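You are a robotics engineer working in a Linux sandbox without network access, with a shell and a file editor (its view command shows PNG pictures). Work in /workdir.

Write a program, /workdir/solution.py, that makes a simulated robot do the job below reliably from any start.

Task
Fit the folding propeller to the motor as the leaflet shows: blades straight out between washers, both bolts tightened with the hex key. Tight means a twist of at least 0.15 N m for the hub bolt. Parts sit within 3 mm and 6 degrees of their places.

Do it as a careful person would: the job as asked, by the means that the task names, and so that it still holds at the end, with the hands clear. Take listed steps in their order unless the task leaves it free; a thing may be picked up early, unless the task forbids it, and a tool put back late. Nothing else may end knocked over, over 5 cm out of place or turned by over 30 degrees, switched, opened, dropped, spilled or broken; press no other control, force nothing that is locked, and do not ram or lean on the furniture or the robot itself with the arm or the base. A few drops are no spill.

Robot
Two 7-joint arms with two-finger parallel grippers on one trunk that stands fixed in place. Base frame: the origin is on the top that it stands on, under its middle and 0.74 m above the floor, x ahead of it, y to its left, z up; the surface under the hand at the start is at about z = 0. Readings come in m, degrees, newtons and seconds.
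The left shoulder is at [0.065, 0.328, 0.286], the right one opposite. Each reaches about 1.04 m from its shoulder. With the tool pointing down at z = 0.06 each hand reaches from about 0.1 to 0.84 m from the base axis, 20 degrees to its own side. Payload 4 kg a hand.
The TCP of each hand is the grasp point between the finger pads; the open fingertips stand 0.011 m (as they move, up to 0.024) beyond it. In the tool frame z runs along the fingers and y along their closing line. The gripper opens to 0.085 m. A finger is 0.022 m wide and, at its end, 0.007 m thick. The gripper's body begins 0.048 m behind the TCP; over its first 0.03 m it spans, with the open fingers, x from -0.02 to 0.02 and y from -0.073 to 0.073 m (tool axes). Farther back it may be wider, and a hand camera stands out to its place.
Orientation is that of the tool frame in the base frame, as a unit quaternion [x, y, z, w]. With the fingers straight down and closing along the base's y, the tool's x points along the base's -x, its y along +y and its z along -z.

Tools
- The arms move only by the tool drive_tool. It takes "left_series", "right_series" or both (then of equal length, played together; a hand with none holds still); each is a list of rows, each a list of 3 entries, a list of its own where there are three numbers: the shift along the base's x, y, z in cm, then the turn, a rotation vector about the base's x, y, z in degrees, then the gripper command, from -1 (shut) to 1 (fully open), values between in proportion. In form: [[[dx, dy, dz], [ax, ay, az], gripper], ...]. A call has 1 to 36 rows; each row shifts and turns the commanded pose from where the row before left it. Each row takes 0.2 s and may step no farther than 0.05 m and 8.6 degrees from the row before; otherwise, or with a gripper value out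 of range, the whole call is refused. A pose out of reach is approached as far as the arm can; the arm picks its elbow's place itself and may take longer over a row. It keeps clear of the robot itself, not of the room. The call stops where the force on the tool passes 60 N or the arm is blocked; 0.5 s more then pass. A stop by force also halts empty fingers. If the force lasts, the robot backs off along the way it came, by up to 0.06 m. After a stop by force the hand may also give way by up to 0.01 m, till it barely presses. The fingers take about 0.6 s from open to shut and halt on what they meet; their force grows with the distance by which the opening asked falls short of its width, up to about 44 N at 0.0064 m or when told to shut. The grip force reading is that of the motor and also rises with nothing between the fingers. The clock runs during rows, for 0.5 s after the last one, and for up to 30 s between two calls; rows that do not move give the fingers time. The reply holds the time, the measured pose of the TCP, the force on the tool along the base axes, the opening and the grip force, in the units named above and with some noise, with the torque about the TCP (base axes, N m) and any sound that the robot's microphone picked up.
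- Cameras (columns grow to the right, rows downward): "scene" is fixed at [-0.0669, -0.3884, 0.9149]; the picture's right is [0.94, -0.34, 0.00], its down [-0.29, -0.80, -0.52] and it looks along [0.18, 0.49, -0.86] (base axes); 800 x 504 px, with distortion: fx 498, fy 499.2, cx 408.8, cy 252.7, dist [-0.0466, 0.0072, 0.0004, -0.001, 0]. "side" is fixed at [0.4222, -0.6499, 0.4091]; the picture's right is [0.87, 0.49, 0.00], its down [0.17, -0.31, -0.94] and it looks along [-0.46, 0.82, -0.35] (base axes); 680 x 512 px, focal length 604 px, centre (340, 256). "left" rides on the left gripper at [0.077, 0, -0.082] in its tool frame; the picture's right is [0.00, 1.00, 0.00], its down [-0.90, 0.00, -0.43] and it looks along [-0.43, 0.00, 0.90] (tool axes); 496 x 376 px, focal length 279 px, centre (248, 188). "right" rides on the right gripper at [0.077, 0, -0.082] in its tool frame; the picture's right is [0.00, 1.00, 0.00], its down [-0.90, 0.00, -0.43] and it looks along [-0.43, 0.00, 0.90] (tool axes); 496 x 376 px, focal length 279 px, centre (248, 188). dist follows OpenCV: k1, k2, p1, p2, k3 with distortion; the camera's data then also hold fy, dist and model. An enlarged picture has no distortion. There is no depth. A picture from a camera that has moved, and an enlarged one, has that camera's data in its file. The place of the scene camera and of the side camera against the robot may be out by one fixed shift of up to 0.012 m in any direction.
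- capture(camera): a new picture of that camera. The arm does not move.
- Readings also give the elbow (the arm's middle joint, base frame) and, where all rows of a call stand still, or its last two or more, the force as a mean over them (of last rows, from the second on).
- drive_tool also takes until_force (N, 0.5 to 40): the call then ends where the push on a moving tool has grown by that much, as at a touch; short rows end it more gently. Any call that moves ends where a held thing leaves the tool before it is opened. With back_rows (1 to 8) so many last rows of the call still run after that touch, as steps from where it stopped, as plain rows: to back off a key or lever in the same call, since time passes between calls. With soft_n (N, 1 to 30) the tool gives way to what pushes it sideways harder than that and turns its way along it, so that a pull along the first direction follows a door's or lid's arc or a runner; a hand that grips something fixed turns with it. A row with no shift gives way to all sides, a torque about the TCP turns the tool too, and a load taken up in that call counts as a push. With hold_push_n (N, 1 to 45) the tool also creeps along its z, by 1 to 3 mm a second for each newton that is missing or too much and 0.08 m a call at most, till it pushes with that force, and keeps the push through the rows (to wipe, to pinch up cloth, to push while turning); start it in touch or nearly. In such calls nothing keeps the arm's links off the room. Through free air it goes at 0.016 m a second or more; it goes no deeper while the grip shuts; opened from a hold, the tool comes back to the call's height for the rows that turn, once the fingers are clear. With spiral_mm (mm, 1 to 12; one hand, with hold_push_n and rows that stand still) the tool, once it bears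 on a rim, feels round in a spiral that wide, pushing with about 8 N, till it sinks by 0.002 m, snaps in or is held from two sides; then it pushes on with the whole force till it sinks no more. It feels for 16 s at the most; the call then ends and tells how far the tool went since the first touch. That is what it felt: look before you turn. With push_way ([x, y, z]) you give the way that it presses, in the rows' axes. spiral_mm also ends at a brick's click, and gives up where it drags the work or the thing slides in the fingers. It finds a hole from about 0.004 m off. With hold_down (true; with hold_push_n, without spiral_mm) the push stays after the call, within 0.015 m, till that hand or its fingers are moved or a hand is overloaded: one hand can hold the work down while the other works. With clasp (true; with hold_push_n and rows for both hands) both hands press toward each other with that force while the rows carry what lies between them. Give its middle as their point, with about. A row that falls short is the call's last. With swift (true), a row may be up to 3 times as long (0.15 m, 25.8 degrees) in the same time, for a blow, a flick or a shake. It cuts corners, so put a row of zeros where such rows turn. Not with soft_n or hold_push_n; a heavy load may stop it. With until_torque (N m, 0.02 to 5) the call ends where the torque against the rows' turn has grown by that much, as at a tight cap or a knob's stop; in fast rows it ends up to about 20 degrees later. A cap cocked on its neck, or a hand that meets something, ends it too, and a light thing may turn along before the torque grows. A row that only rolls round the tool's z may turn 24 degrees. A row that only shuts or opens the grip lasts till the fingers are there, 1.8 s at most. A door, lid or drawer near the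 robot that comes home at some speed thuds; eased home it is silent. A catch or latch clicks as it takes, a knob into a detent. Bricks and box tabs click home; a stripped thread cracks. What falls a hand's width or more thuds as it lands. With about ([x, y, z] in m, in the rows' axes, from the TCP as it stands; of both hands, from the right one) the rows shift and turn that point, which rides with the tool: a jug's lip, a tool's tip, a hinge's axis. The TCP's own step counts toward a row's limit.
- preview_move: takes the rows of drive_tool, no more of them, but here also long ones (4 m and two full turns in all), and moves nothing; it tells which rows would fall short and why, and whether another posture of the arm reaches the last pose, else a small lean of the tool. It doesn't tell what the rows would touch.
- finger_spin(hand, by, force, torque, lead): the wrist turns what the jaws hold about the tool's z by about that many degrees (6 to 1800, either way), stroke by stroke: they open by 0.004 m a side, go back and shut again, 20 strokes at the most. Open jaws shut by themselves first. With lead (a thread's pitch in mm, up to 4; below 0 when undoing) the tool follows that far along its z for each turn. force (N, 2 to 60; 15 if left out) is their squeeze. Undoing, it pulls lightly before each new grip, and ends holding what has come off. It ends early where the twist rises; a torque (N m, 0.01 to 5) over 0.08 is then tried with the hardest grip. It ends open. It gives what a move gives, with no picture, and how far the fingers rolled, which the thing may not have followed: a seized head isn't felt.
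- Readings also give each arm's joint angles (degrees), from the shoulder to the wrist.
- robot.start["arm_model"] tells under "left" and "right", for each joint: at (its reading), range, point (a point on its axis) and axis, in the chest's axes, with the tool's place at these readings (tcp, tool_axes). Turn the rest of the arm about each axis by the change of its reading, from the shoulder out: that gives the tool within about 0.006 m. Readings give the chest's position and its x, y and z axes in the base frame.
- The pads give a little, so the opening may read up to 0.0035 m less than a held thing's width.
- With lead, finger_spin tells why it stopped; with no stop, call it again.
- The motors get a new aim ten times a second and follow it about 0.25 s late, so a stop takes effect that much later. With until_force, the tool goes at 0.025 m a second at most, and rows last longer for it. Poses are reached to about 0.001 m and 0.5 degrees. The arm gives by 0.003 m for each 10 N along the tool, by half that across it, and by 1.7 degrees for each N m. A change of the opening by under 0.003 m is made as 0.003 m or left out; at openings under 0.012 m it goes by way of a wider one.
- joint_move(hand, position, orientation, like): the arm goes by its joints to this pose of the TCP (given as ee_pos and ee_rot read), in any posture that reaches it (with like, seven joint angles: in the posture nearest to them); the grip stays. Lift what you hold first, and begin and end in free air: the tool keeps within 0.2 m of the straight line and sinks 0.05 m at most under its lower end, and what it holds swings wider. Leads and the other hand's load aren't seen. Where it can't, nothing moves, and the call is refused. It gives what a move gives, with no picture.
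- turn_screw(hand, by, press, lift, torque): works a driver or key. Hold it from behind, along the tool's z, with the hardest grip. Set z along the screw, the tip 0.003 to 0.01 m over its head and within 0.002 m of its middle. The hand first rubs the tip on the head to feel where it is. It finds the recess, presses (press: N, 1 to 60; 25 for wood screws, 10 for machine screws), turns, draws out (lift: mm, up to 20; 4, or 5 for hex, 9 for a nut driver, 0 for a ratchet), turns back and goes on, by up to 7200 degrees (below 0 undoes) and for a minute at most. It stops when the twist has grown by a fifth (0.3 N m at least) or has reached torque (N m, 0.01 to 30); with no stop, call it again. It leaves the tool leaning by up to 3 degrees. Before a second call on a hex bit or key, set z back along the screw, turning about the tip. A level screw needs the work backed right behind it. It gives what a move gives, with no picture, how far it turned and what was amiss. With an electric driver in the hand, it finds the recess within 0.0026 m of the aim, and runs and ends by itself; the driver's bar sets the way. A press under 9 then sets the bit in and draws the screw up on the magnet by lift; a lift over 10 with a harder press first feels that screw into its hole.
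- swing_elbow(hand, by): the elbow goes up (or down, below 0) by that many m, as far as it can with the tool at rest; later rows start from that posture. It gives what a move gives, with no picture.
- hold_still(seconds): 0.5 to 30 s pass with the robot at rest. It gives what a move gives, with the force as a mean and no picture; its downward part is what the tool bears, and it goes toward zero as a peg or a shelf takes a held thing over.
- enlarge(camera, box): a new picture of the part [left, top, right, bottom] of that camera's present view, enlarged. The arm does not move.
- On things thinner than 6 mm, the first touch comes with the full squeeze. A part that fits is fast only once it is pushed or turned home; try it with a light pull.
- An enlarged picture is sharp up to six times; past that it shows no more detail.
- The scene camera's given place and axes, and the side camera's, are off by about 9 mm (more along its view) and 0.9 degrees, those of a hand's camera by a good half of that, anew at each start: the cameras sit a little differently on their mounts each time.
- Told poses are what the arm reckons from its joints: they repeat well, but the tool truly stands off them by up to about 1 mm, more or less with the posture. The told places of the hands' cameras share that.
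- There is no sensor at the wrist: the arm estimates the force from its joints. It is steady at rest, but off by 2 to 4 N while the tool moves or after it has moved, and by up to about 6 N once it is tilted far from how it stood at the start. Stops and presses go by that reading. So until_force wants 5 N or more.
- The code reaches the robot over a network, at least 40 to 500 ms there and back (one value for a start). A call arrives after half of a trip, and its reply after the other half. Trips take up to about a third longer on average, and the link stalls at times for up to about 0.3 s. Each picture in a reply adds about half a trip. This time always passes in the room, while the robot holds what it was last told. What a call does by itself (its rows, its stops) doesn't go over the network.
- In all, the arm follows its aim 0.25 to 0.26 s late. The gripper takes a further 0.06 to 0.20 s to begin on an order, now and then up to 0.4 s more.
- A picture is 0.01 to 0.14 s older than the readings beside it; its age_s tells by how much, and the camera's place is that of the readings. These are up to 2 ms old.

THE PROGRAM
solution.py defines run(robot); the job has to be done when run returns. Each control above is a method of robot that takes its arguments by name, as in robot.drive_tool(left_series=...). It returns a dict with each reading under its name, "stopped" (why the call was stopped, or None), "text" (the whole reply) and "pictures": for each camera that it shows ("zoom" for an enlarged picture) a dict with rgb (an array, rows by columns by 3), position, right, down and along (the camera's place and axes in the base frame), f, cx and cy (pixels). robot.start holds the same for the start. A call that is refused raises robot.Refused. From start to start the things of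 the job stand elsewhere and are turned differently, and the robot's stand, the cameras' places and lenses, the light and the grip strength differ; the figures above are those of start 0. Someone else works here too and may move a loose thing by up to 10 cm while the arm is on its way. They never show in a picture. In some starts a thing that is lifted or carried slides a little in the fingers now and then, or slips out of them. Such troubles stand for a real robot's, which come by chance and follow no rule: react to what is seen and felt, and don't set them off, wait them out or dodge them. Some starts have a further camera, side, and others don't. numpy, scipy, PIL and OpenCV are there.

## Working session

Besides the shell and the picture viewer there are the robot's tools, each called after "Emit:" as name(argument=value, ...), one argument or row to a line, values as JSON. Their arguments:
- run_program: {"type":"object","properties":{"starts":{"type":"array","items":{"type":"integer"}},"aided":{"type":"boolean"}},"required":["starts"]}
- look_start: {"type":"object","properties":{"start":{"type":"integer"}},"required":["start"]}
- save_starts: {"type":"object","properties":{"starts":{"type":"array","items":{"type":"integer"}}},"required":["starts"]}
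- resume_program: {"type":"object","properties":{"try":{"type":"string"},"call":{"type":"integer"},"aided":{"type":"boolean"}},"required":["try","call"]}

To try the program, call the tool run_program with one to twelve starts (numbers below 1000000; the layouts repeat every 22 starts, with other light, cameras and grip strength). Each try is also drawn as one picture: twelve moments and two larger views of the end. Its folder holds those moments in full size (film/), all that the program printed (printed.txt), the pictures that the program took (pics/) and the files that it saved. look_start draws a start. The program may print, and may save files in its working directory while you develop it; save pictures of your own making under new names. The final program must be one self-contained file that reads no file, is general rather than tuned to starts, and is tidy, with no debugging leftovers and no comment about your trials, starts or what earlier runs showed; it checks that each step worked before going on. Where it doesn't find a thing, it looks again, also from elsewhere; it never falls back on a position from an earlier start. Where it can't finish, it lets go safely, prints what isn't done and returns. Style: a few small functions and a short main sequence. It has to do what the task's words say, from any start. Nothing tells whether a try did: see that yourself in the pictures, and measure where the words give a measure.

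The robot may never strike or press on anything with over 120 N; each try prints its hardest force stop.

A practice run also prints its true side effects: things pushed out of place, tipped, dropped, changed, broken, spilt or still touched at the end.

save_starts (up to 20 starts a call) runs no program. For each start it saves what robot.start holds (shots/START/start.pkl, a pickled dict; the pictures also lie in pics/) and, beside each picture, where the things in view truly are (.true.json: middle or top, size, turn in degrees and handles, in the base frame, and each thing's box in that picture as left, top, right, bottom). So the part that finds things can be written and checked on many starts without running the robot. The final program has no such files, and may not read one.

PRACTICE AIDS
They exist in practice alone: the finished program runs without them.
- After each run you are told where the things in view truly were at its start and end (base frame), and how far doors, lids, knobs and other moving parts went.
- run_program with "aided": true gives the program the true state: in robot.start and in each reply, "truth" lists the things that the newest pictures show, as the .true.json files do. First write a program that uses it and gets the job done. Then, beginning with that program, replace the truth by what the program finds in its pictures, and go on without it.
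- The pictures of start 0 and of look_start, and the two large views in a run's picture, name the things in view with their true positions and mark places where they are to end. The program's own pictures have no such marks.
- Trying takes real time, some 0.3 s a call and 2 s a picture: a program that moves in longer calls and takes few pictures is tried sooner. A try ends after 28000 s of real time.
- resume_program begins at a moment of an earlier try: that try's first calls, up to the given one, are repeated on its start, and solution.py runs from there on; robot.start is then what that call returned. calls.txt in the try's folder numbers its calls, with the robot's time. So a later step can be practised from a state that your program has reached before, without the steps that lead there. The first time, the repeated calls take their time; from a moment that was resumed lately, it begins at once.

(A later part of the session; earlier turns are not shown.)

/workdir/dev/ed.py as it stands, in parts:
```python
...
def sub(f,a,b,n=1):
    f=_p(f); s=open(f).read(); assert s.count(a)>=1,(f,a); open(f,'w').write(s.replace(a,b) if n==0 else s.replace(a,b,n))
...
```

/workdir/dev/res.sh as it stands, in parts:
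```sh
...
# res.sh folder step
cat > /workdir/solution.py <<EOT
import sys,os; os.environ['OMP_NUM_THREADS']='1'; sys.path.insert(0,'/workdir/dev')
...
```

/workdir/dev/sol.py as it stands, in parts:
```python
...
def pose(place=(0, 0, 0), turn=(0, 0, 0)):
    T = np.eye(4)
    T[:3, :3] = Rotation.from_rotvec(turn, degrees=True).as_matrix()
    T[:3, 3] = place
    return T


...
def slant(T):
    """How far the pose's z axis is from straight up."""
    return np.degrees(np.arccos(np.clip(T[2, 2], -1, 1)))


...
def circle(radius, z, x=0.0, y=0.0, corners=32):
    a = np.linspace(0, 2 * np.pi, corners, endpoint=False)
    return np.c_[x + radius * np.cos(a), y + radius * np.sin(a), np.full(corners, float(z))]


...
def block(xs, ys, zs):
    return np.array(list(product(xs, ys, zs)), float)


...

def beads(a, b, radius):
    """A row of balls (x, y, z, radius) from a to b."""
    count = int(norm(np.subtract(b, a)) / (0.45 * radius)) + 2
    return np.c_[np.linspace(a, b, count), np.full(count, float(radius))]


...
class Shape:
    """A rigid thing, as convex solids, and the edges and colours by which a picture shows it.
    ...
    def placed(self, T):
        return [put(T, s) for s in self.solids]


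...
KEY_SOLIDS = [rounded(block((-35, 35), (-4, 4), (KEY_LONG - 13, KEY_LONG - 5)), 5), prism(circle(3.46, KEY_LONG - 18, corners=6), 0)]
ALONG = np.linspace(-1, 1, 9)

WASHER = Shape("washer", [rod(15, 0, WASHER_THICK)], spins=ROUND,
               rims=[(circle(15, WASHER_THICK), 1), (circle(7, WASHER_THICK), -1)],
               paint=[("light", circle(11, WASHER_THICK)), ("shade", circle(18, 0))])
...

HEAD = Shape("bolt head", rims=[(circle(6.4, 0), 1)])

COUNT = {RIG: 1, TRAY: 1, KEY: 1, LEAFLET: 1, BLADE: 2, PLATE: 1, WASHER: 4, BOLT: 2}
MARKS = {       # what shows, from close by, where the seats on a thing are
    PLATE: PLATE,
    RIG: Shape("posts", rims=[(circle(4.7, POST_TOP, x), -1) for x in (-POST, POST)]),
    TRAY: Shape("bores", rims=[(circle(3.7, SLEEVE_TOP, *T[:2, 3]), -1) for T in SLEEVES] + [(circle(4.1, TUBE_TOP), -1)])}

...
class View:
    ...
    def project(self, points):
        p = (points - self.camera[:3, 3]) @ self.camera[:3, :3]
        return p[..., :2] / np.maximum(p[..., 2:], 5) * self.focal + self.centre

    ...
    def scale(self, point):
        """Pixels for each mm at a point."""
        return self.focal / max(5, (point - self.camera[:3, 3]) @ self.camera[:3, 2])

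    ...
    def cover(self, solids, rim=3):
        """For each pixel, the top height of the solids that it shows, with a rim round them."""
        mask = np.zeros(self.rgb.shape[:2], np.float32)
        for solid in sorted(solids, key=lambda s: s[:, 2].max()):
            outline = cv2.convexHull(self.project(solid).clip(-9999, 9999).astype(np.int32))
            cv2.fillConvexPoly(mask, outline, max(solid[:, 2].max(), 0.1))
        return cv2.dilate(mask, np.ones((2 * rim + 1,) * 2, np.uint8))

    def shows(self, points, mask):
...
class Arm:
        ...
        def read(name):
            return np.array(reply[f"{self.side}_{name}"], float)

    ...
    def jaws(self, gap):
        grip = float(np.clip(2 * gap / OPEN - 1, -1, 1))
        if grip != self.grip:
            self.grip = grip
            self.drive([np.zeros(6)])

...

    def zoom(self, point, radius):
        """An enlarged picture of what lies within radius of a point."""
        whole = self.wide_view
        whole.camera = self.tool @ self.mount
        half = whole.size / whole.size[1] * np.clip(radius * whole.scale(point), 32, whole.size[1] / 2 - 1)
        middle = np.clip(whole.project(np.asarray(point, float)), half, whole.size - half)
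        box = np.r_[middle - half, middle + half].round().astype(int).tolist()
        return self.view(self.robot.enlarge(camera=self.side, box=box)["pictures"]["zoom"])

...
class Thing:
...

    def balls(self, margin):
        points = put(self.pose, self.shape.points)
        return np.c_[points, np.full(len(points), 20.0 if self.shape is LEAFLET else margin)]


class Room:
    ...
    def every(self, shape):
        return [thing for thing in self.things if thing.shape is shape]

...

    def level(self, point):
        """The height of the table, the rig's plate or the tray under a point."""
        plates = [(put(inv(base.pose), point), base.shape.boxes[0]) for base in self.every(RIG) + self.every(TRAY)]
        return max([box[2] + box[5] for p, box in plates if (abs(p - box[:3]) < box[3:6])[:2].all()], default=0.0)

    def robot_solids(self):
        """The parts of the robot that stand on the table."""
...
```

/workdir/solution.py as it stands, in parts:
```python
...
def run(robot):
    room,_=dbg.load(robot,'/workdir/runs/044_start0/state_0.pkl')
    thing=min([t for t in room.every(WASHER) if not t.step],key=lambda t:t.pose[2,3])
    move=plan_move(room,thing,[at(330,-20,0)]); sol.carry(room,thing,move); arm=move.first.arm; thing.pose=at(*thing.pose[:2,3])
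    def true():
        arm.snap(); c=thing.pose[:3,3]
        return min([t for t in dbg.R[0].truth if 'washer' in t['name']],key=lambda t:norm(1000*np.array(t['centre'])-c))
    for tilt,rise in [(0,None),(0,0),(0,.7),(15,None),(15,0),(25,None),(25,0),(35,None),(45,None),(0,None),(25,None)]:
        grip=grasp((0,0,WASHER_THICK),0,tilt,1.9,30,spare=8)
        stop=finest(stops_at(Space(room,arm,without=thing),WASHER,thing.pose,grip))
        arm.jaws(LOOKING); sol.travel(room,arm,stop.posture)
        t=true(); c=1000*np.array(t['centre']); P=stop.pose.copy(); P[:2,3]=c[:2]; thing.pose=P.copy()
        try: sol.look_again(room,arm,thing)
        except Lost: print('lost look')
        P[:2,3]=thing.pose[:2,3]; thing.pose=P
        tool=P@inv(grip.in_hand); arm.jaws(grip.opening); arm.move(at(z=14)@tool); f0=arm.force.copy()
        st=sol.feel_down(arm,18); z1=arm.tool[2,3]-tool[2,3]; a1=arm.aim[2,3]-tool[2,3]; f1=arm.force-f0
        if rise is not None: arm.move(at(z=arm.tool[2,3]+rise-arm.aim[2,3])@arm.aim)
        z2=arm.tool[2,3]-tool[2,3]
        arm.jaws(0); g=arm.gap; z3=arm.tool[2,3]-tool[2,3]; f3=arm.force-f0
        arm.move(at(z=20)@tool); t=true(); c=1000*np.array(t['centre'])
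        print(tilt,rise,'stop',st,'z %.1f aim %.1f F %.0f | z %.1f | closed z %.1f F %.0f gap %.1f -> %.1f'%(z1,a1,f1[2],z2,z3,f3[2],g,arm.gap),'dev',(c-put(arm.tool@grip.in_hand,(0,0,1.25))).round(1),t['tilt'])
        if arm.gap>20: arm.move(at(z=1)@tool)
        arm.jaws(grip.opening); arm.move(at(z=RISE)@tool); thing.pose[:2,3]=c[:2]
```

Emit:
resume_program(
  try="044_start0",
  call=38,
  aided=true,
)

```text
start 0: the program ran to its end; ended at 381 s after 160 calls; force stops 0; side effects: none; picture: runs/047_start0/film.png
truly, at the start (base frame, m): propeller blade middle [0.197, 0.548, 0.007], turned 4.0 degrees; nylon washer middle [0.055, -0.075, 0.016], turned -90.0 degrees; nylon washer middle [0.102, -0.075, 0.016], turned -90.0 degrees; propeller blade middle [0.192, 0.681, 0.007], turned 6.0 degrees; nylon washer middle [0.055, -0.125, 0.016], turned -90.0 degrees; nylon washer middle [0.102, -0.125, 0.016], turned -90.0 degrees; clamp plate middle [0.099, -0.218, 0.004], turned -146.0 degrees; hub bolt middle [0.145, -0.075, 0.015], turned -90.0 degrees; hub bolt middle [0.171, -0.114, 0.012], turned -83.0 degrees; t-handle hex key middle [0.205, -0.1, 0.066], turned -90.0 degrees; leaflet middle [0.467, 0.18, 0.133], turned -84.0 degrees; tape measure middle [0.52, -0.27, 0.033], turned -107.0 degrees
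truly, at the end (base frame, m): propeller blade middle [0.197, 0.548, 0.007], turned 4.0 degrees; nylon washer middle [0.055, -0.075, 0.016], turned -90.0 degrees; nylon washer middle [0.102, -0.075, 0.016], turned -90.0 degrees; propeller blade middle [0.192, 0.681, 0.007], turned 6.0 degrees; nylon washer middle [0.344, 0.029, 0.001], turned 177.0 degrees; nylon washer middle [0.102, -0.125, 0.016], turned -90.0 degrees; clamp plate middle [0.099, -0.218, 0.004], turned -146.0 degrees; hub bolt middle [0.145, -0.075, 0.015], turned -90.0 degrees; hub bolt middle [0.171, -0.114, 0.012], turned -83.0 degrees; t-handle hex key middle [0.205, -0.1, 0.066], turned -90.0 degrees; leaflet middle [0.467, 0.18, 0.133], turned -84.0 degrees; tape measure middle [0.52, -0.27, 0.033], turned -107.0 degrees
0 None stop True z -1.1 aim -1.1 F 2 | z -1.1 | closed z -0.1 F 3 gap 29.9 -> 29.9 dev [-0.7 -0.2  0.1] 0
0 0 stop True z -1.2 aim -1.2 F 1 | z -1.2 | closed z -0.3 F 1 gap 29.9 -> 29.9 dev [ 0.3 -0.1  0.2] 0
0 0.7 stop True z -1.0 aim -1.0 F 1 | z -0.2 | closed z 2.5 F 6 gap 0.0 -> 0.0 dev [  0.8   6.3 -20.4] 0
15 None stop True z -1.1 aim -1.1 F 3 | z -1.1 | closed z 2.1 F 9 gap 0.0 -> 0.0 dev [  5.6   4.  -20.7] 0
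15 0 stop True z -1.0 aim -1.1 F 0 | z -0.9 | closed z 2.2 F 5 gap 0.0 -> 0.0 dev [  5.8   4.7 -20.2] 0
25 None stop True z -1.3 aim -1.4 F 0 | z -1.3 | closed z 2.0 F 7 gap 0.0 -> 0.0 dev [  1.8   8.2 -21.1] 0
25 0 stop True z -1.1 aim -1.1 F 2 | z -1.1 | closed z 2.2 F 8 gap 0.0 -> 0.0 dev [  1.6  10.7 -20. ] 0
35 None stop False z -1.3 aim -4.0 F 7 | z -1.3 | closed z 0.1 F 8 gap 28.3 -> 0.0 dev [  3.7   2.8 -15.3] 0
45 None stop True z -1.0 aim -1.0 F 1 | z -1.0 | closed z -0.2 F 3 gap 28.3 -> 28.3 dev [-0.4 -0.1  0.1] 0
0 None stop True z -1.1 aim -1.1 F 1 | z -1.1 | closed z 2.2 F 7 gap 0.0 -> 0.0 dev [ -3.7  13.4 -20.4] 0
25 None stop True z -1.1 aim -1.1 F -0 | z -1.1 | closed z -0.1 F 3 gap 28.1 -> 28.1 dev [ 0.4  0.3 -0.2] 0
```

```bash
cd /workdir; python3 - <<'E'
s=open('solution.py').read()
s=s.replace("for tilt,rise in [(0,None),(0,0),(0,.7),(15,None),(15,0),(25,None),(25,0),(35,None),(45,None),(0,None),(25,None)]:",
"for tilt,rise,gaps in [(t,r,g) for t in (0,25,0,15,35) for r,g in ((0,(33,26)),(-1.5,(33,26)),(-1.5,(0,)),(-1.5,(33,29.5,26,0)))]:")
s=s.replace("arm.jaws(0); g=arm.gap;","gs=[arm.jaws(g) or round(arm.gap,1) for g in gaps]; g=arm.gap;")
s=s.replace("print(tilt,rise,'stop',st,'z %.1f aim %.1f F %.0f | z %.1f | closed z %.1f F %.0f gap %.1f -> %.1f'%(z1,a1,f1[2],z2,z3,f3[2],g,arm.gap)","print(tilt,rise,gaps,'z %.1f | %.1f | closed z %.1f F %.0f gap %s -> %.1f'%(z1,z2,z3,f3[2],np.array(gs),arm.gap)")
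open('solution.py','w').write(s)
E
```

```text
(no output)
```

Emit:
resume_program(
  try="044_start0",
  call=38,
  aided=true,
)

```text
start 0: the program ran to its end; ended at 587 s after 321 calls; force stops 0; side effects: none; picture: runs/048_start0/film.png
truly, at the start (base frame, m): propeller blade middle [0.197, 0.548, 0.007], turned 4.0 degrees; nylon washer middle [0.055, -0.075, 0.016], turned -90.0 degrees; nylon washer middle [0.102, -0.075, 0.016], turned -90.0 degrees; propeller blade middle [0.192, 0.681, 0.007], turned 6.0 degrees; nylon washer middle [0.055, -0.125, 0.016], turned -90.0 degrees; nylon washer middle [0.102, -0.125, 0.016], turned -90.0 degrees; clamp plate middle [0.099, -0.218, 0.004], turned -146.0 degrees; hub bolt middle [0.145, -0.075, 0.015], turned -90.0 degrees; hub bolt middle [0.171, -0.114, 0.012], turned -83.0 degrees; t-handle hex key middle [0.205, -0.1, 0.066], turned -90.0 degrees; leaflet middle [0.467, 0.18, 0.133], turned -84.0 degrees; tape measure middle [0.52, -0.27, 0.033], turned -107.0 degrees
truly, at the end (base frame, m): propeller blade middle [0.197, 0.548, 0.007], turned 4.0 degrees; nylon washer middle [0.055, -0.075, 0.016], turned -90.0 degrees; nylon washer middle [0.102, -0.075, 0.016], turned -90.0 degrees; propeller blade middle [0.192, 0.681, 0.007], turned 6.0 degrees; nylon washer middle [0.339, -0.024, 0.001], turned 164.0 degrees; nylon washer middle [0.102, -0.125, 0.016], turned -90.0 degrees; clamp plate middle [0.099, -0.218, 0.004], turned -146.0 degrees; hub bolt middle [0.145, -0.075, 0.015], turned -90.0 degrees; hub bolt middle [0.171, -0.114, 0.012], turned -83.0 degrees; t-handle hex key middle [0.205, -0.1, 0.066], turned -90.0 degrees; leaflet middle [0.467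, 0.18, 0.133], turned -84.0 degrees; tape measure middle [0.52, -0.27, 0.033], turned -107.0 degrees
0 0 (33, 26) z -1.2 | -1.2 | closed z -0.1 F 2 gap [32.  29.1] -> 23.9 dev [ -0.7  -2.3 -19.1] 0
0 -1.5 (33, 26) z -1.3 | -1.3 | closed z -0.1 F 5 gap [32.8 28.9] -> 28.9 dev [-1.2  0.3 -0.1] 0
0 -1.5 (0,) z -1.3 | -1.4 | closed z -0.2 F 8 gap [28.9] -> 28.9 dev [-0.2  0.2  0.5] 0
0 -1.5 (33, 29.5, 26, 0) z -1.4 | -1.4 | closed z -0.1 F 6 gap [33.3 28.3 28.3 28.3] -> 28.3 dev [-0.2 -0.3  0.3] 0
25 0 (33, 26) z -1.0 | -1.1 | closed z -0.0 F 3 gap [33.3 28.1] -> 28.1 dev [ 2.4 -0.2 -0.1] 1
25 -1.5 (33, 26) z -1.2 | -1.3 | closed z -0.3 F 7 gap [32.8 28.1] -> 28.1 dev [0.5 0.1 0.1] 0
25 -1.5 (0,) z -1.2 | -1.2 | closed z -0.3 F 5 gap [28.1] -> 28.1 dev [-0.2  0.2 -0. ] 0
25 -1.5 (33, 29.5, 26, 0) z -1.3 | -1.3 | closed z -0.2 F 7 gap [32.8 28.1 28.1 28.1] -> 28.1 dev [ 0.7 -0.1  0.8] 0
0 0 (33, 26) z -1.3 | -1.3 | closed z -0.3 F 0 gap [32.8 29.9] -> 29.9 dev [-0.5 -0.8 -0.2] 0
0 -1.5 (33, 26) z -1.3 | -1.4 | closed z -0.2 F 6 gap [34.1 29.9] -> 29.9 dev [-0.2  0.3  0. ] 0
0 -1.5 (0,) z -1.0 | -1.0 | closed z -0.2 F 5 gap [29.9] -> 29.9 dev [-0.5 -0.2 -0.3] 0
0 -1.5 (33, 29.5, 26, 0) z -1.2 | -1.2 | closed z 0.0 F 7 gap [33.5 29.9 29.9 29.9] -> 29.9 dev [-0.1 -0.3 -0.4] 0
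15 0 (33, 26) z -1.0 | -1.0 | closed z 1.6 F 5 gap [33.3 23.7] -> 26.0 dev [  2.1  -1.5 -20. ] 0
15 -1.5 (33, 26) z -1.4 | -1.4 | closed z 0.3 F 6 gap [33.3 28.1] -> 26.0 dev [  3.8   2.3 -20.5] 0
15 -1.5 (0,) z -1.1 | -1.3 | closed z 2.1 F 11 gap [0.] -> 0.0 dev [  6.1   6.2 -15.6] 0
15 -1.5 (33, 29.5, 26, 0) z -1.4 | -1.4 | closed z -0.0 F 5 gap [30.7 28.1 28.1 28.1] -> 27.6 dev [ 1.5 -1.  -0.1] 0
35 0 (33, 26) z -1.0 | -1.0 | closed z -0.4 F 2 gap [29.6 28.9] -> 28.9 dev [ 0.4 -0.8  0. ] 0
35 -1.5 (33, 26) z -1.3 | -1.3 | closed z -0.4 F 4 gap [33.5 28.3] -> 28.3 dev [ 0.8 -0.8  0.4] 0
35 -1.5 (0,) z -1.1 | -1.1 | closed z -0.4 F 6 gap [28.3] -> 28.3 dev [ 0.4 -0.6  0.4] 0
35 -1.5 (33, 29.5, 26, 0) z -1.2 | -1.3 | closed z -0.2 F 4 gap [29.9 29.9 28.3 28.3] -> 28.3 dev [ 0.2 -0.5  0.9] 0
```

```bash
cd /workdir; cat dev/ov.py; python3 dev/ov.py 044_start1 44 45 55 80 86 94
```

```text
import sys,glob,lib
run=glob.glob('/workdir/runs/'+sys.argv[1])[0]
fs=[glob.glob(run+'/dbg/%03d_*.jpg'%int(n))[0] for n in sys.argv[2:]]
lib.mont(fs,3 if len(fs)>4 else 2,size=(660,500))
```

View /tmp/a.png

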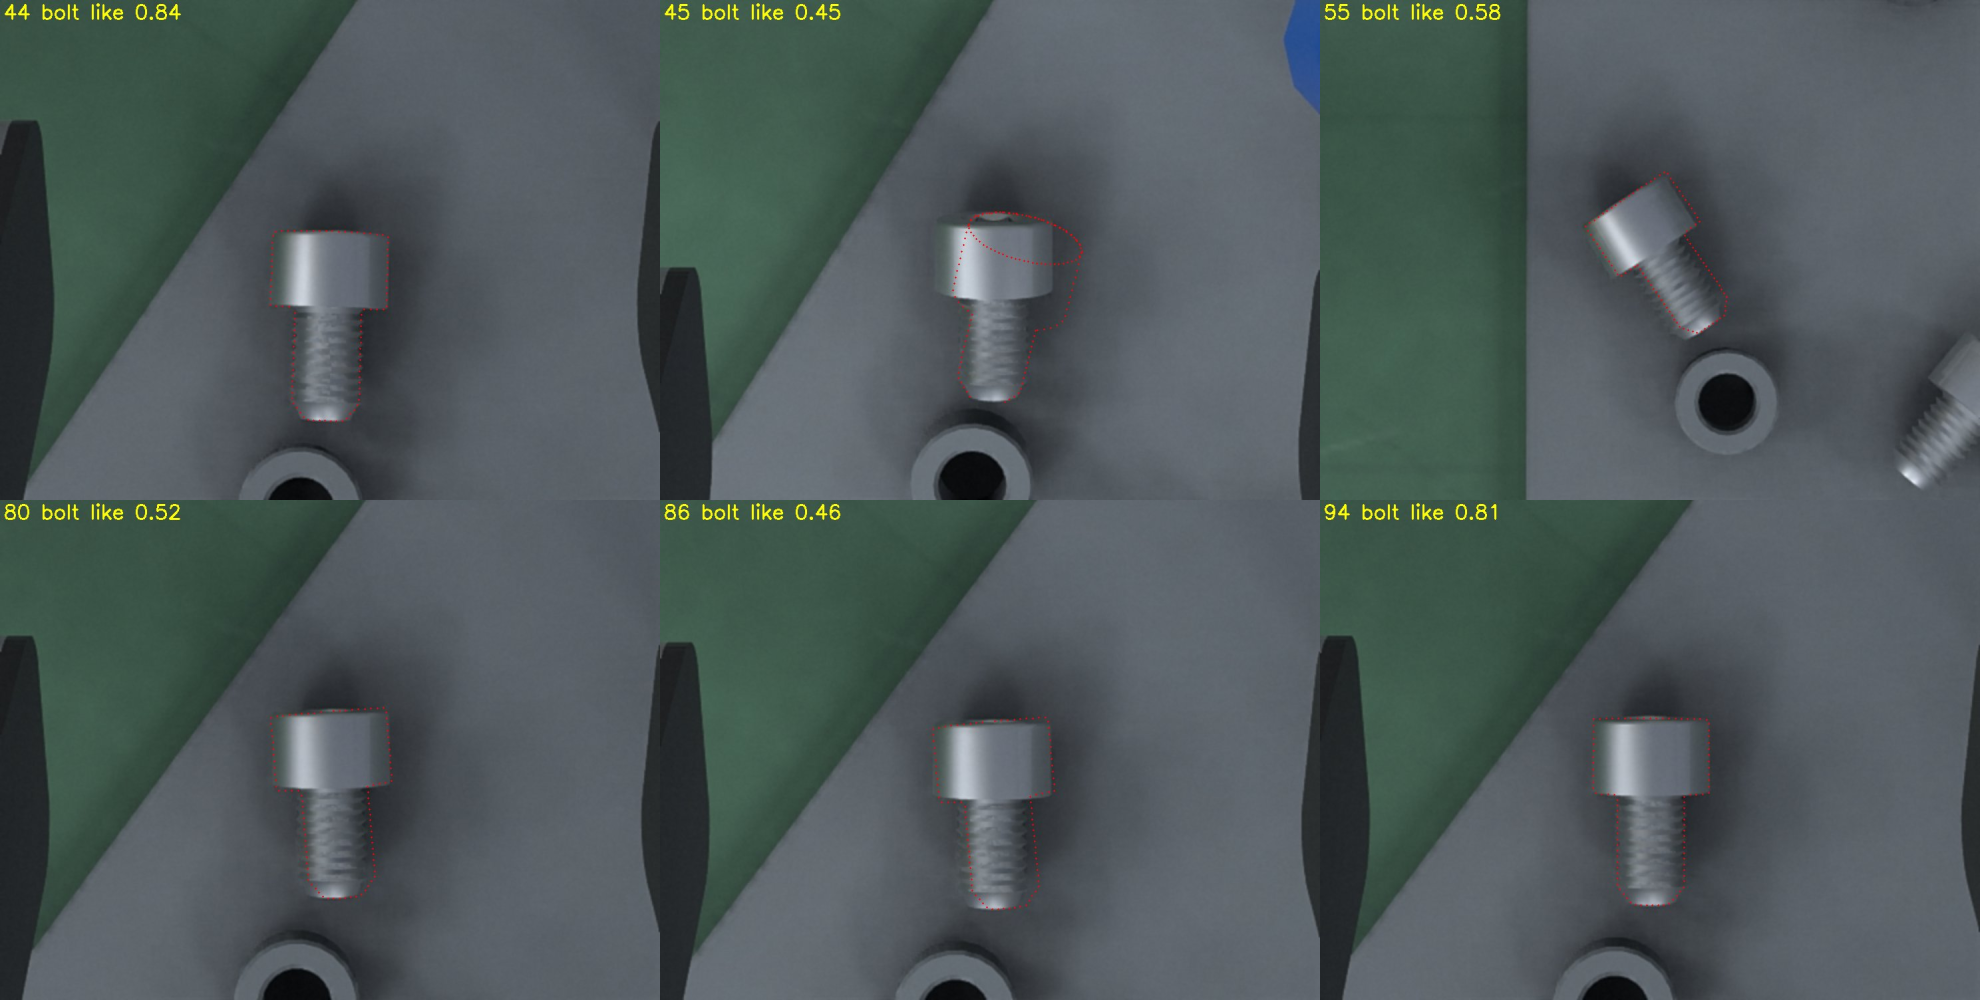

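```bash
cd /workdir/dev; rm -rf src_bak4; cp -r src src_bak4; ls; du -sh ../runs; df -h /workdir | tail -1; grep -h "stray" ../runs/*/trace.txt | awk '{print $4,$6}' | sed 's/f[0-9][0-9][0-9]$/wide/; s/f[0-9]*$/zoom/' | sort | uniq -c; cat l3.py | head -30; cat ed.py
```

```text
__pycache__
arg.txt
b1.py
b2.py
b3.py
b4.py
b5.py
build.py
c1.py
c2.py
c3.py
c4.py
c5.py
c6.py
c7.py
c8.py
c9.py
cal8.npy
calL.npy
calR.npy
dbg.py
ed.py
fake.py
fit.py
full.py
g1.py
k1.py
k2.py
k3.py
k4.py
k5.py
k6.py
kin.py
l1.py
l2.py
l3.py
lib.py
m1.py
m2.py
motors.pkl
ov.py
p1.py
p2.py
p3.py
p4.py
p5.py
p6.py
r1.py
r2.py
res.sh
s1.py
s2.py
s3.py
s4.py
s5.py
s6.py
s7.py
sol.py
src
src_bak1
src_bak2
src_bak3
src_bak4
t1.py
t2.py
t3.py
t4.py
tr.py
w1.py
x1.py
2.5G	../runs
/dev/vda        252G  4.2G   78G   6% /
    228 bolt wide
    217 bolt zoom
     21 washer wide
     22 washer zoom
from fake import *
import sol,sys,time
room=room_of(7); rig=room.the(RIG)
room.things=[t for t in room.things if t.shape not in (WASHER,BLADE)]+[Thing(BLADE,rig.pose@at(yaw=y)@at(POST,0,54.5)) for y in (0,180)]
p=room.the(PLATE)
def why(sp,T,boxes):
    out={}
    for n,b in [('mast',MAST+(0,0,0,13)),('other',room.other(sp.arm).chain.balls(PARKED)+(0,0,0,13)),('col',sp.column)]+[(t.shape.name[:5],t.balls(0)) for t in room.things if t is not p]:
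        c=box_clearance(T,boxes,b,-99)
        if c<.5: out[n]=round(c)
    return out
for arm in room.arms:
    sp=Space(room,arm,without=p)
    for x,tilt,spare in product((0,-18,18,-27,27),(0,15,35,-15),(12,)):
        g=grasp((x,0,PLATE_THICK),0,tilt,5,34,0,spare); o=[]
        for spin in (0,180):
            T=p.pose@at(yaw=spin)@inv(g.in_hand); w=why(sp,T,hand_boxes(g.opening)); w2=why(sp,at(z=60)@T,hand_boxes(46))
            o.append((w,w2,len(postures_for(sp,[at(z=z)@T for z in (60,30,0)],g.opening))))
        print(arm.side[0],x,tilt,*o)
import re,glob
def _p(f): return glob.glob('/workdir/dev/src/'+f+'*')[0]
def sub(f,a,b,n=1):
    f=_p(f); s=open(f).read(); assert s.count(a)>=1,(f,a); open(f,'w').write(s.replace(a,b) if n==0 else s.replace(a,b,n))
def fn(f,name,new):
    """replace a top-level def/class"""
    f=_p(f); s=open(f).read()
    m=re.search(r'^(def|class) '+name+r'\b.*?(?=\n\n\n|\n*\Z)',s,re.S|re.M); assert m,(f,name)
    new=new.strip('\n')
    s=s[:m.start()]+new+s[m.end():] if new else s[:m.start()]+s[m.end()+3:]
    open(f,'w').write(s)
```

```bash
cd /workdir/dev; python3 - <<'E'
from ed import *
# --- geometry
sub('a_','def beads(a, b, radius):','''def heights(solids, project, size):
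    """A map of the top heights of the solids, where project gives the pixels of their points."""
    image = np.zeros(size[::-1], np.float32)
    for solid in sorted(solids, key=lambda s: s[:, 2].max()):
        outline = cv2.convexHull(project(solid).clip(-9999, 9999).astype(np.int32))
        cv2.fillConvexPoly(image, outline, max(solid[:, 2].max(), 0.1))
    return image


def rested(points, solids):
    """The motion that lifts a thing with these points from the bare table onto the solids that stand there."""
    foot = points.mean(0) * (1, 1, 0)
    relief = cv2.erode(heights(solids, lambda p: (p - foot)[:, :2] + 200, (400, 400)), None)
    x, y, _ = (points - foot).T
    under = relief[(y + 200).astype(int).clip(0, 399), (x + 200).astype(int).clip(0, 399)]
    if np.ptp(under) == 0:
        return at(z=under[0])
    facets = ConvexHull(np.vstack([np.c_[x, y, under], (0, 0, -9)])).equations
    *normal, offset = max(facets[facets[:, 2] > 0.1], key=lambda facet: facet[3] / facet[2])
    return pose(foot - (0, 0, offset / normal[2]), np.degrees(np.cross((0, 0, 1), normal))) @ at(*-foot)


def beads(a, b, radius):''')
sub('c_','''        mask = np.zeros(self.rgb.shape[:2], np.float32)
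        for solid in sorted(solids, key=lambda s: s[:, 2].max()):
            outline = cv2.convexHull(self.project(solid).clip(-9999, 9999).astype(np.int32))
            cv2.fillConvexPoly(mask, outline, max(solid[:, 2].max(), 0.1))
        return cv2.dilate(mask, np.ones((2 * rim + 1,) * 2, np.uint8))
''','''        return cv2.dilate(heights(solids, self.project, self.size), np.ones((2 * rim + 1,) * 2, np.uint8))
''')
# --- shapes
sub('b_','''ALONG = np.linspace(-1, 1, 9)
''','''ALONG = np.linspace(-1, 1, 9)
BOLT_LYING = pose((-BOLT_LONG / 2, 0, 6.5), (0, 90, 0))             # on its side, the head toward +x
KEY_LYING = pose((-85, 0, 3.0), (0, 87, 0)) @ at(yaw=90)            # the same, with the handle flat
''')
sub('b_','''HEAD = Shape("bolt head", rims=[(circle(6.4, 0), 1)])

''','''HEAD = Shape("bolt head", rims=[(circle(6.4, 0), 1)])
FALLEN_KEY = Shape("fallen key", KEY.placed(KEY_LYING), outlined=list(zip(KEY.placed(KEY_LYING), (0, -1))),
                   paint=[("blue", put(KEY_LYING, block(35 * ALONG, (6,), (KEY_LONG - 13, KEY_LONG - 5)))),
                          ("dark", put(KEY_LYING, block((0,), (0,), 50 + 45 * ALONG)))])

LYING = {BOLT: BOLT_LYING, KEY: KEY_LYING}      # things that are used upright
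''')
# --- arms
sub('d_','''    def zoom(self, point, radius):
        """An enlarged picture of what lies within radius of a point."""
        whole = self.wide_view
        whole.camera = self.tool @ self.mount
        half = whole.size / whole.size[1] * np.clip(radius * whole.scale(point), 32, whole.size[1] / 2 - 1)
        middle = np.clip(whole.project(np.asarray(point, float)), half, whole.size - half)
''','''    def zoom(self, points, margin):
        """An enlarged picture of what lies within a margin of one or more points."""
        whole, points = self.wide_view, np.reshape(points, (-1, 3))
        whole.camera = self.tool @ self.mount
        pixels = whole.project(points)
        share = (np.ptp(pixels, axis=0) + 2 * margin * whole.scale(points.mean(0))) / whole.size
        half = whole.size / 2 * np.clip(share.max(), 0.17, 0.99)
        middle = np.clip((pixels.min(0) + pixels.max(0)) / 2, half, whole.size - half)
''')
# --- room
sub('e_','''    def level(self, point):
        """The height of the table, the rig's plate or the tray under a point."""
        plates = [(put(inv(base.pose), point), base.shape.boxes[0]) for base in self.every(RIG) + self.every(TRAY)]
        return max([box[2] + box[5] for p, box in plates if (abs(p - box[:3]) < box[3:6])[:2].all()], default=0.0)

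''','')
sub('e_','''    def balls(self, margin):''','''    def is_fallen(self):
        return self.shape in LYING and slant(self.pose) > 30

    def balls(self, margin):''')
E
grep -n "LYING\|TIPPED\|lies_flat\|\.level(" src/*.py | cut -c1-110
```

```text
src/b_shapes.py:72:BOLT_LYING = pose((-BOLT_LONG / 2, 0, 6.5), (0, 90, 0))             # on its side, the head
src/b_shapes.py:73:KEY_LYING = pose((-85, 0, 3.0), (0, 87, 0)) @ at(yaw=90)            # the same, with the ha
src/b_shapes.py:106:FALLEN_KEY = Shape("fallen key", KEY.placed(KEY_LYING), outlined=list(zip(KEY.placed(KEY_L
src/b_shapes.py:107:                   paint=[("blue", put(KEY_LYING, block(35 * ALONG, (6,), (KEY_LONG - 13, 
src/b_shapes.py:108:                          ("dark", put(KEY_LYING, block((0,), (0,), 50 + 45 * ALONG)))])
src/b_shapes.py:110:LYING = {BOLT: BOLT_LYING, KEY: KEY_LYING}      # things that are used upright
src/e_room.py:24:        return self.shape in LYING and slant(self.pose) > 30
src/f_planning.py:7:LYING = pose((-BOLT_LONG / 2, 0, 6.5), (0, 90, 0))      # a bolt on its side, the head tow
src/f_planning.py:8:TIPPED = pose((-BOLT_LONG / 2, 0, 3.1), (0, 74.6, 0))   # the same, resting on its tip as 
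src/f_planning.py:41:            yield grasp((6, 0, 13), way + skew, tilt, 9.5, 13, spare / 2 - 5 - abs(skew) 
src/f_planning.py:42:        yield grasp((0, 0, 13), way + 90, tilt, 10.5, BOLT_LONG, spare / 2 - 7, spare, pa
src/f_planning.py:44:            yield grasp((-10.5, 0, 10.5), way, tilt, 7.5, 8, spare / 2 - 7, spare, part=L
src/f_planning.py:49:    if shape is WASHER and lies_flat(start):
src/f_planning.py:65:def lies_flat(T):
src/f_planning.py:141:        T = at(x, y, 0, DICE.uniform(0, 360)) @ (LYING if thing.shape is BOLT else at())
src/g_finding.py:114:    ground, mask = at(*place[:2], room.level(place)), view.cover(view.hand + hidden)
src/g_finding.py:116:        trials = [(at(yaw=yaw) @ T, (*FLAT[:5], 10)) for yaw in range(0, 360, 20) for T i
src/h_handling.py:44:        if thing.shape is WASHER and lies_flat(thing.pose):
```

```bash
cd /workdir/runs; grep -h "look_again" 0[34]*/trace.txt | sed 's/.*look_again //; s/hex key/key/; s/clamp plate/plate/' | awk '{print $1, substr($2,2)}' | sort | awk '{a[$1]=a[$1]" "$2} END{for(k in a){n=split(a[k],v," "); s=""; for(i=1;i<=9&&i<=n;i++) s=s" "v[i]; print k,n,s}}'
```

```text
washer 114  0.24 0.65 0.69 0.76 0.82 0.84 0.85 0.86 0.88
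key 31  0.78 0.85 0.85 0.86 0.86 0.86 0.87 0.87 0.87
plate 10  0.75 0.80 0.84 0.84 0.86 0.87 0.87 0.88 0.90
blade 31  0.68 0.74 0.75 0.75 0.76 0.77 0.80 0.81 0.81
bolt 21  0.46 0.54 0.62 0.69 0.88 0.91 0.93 0.94 0.94
```

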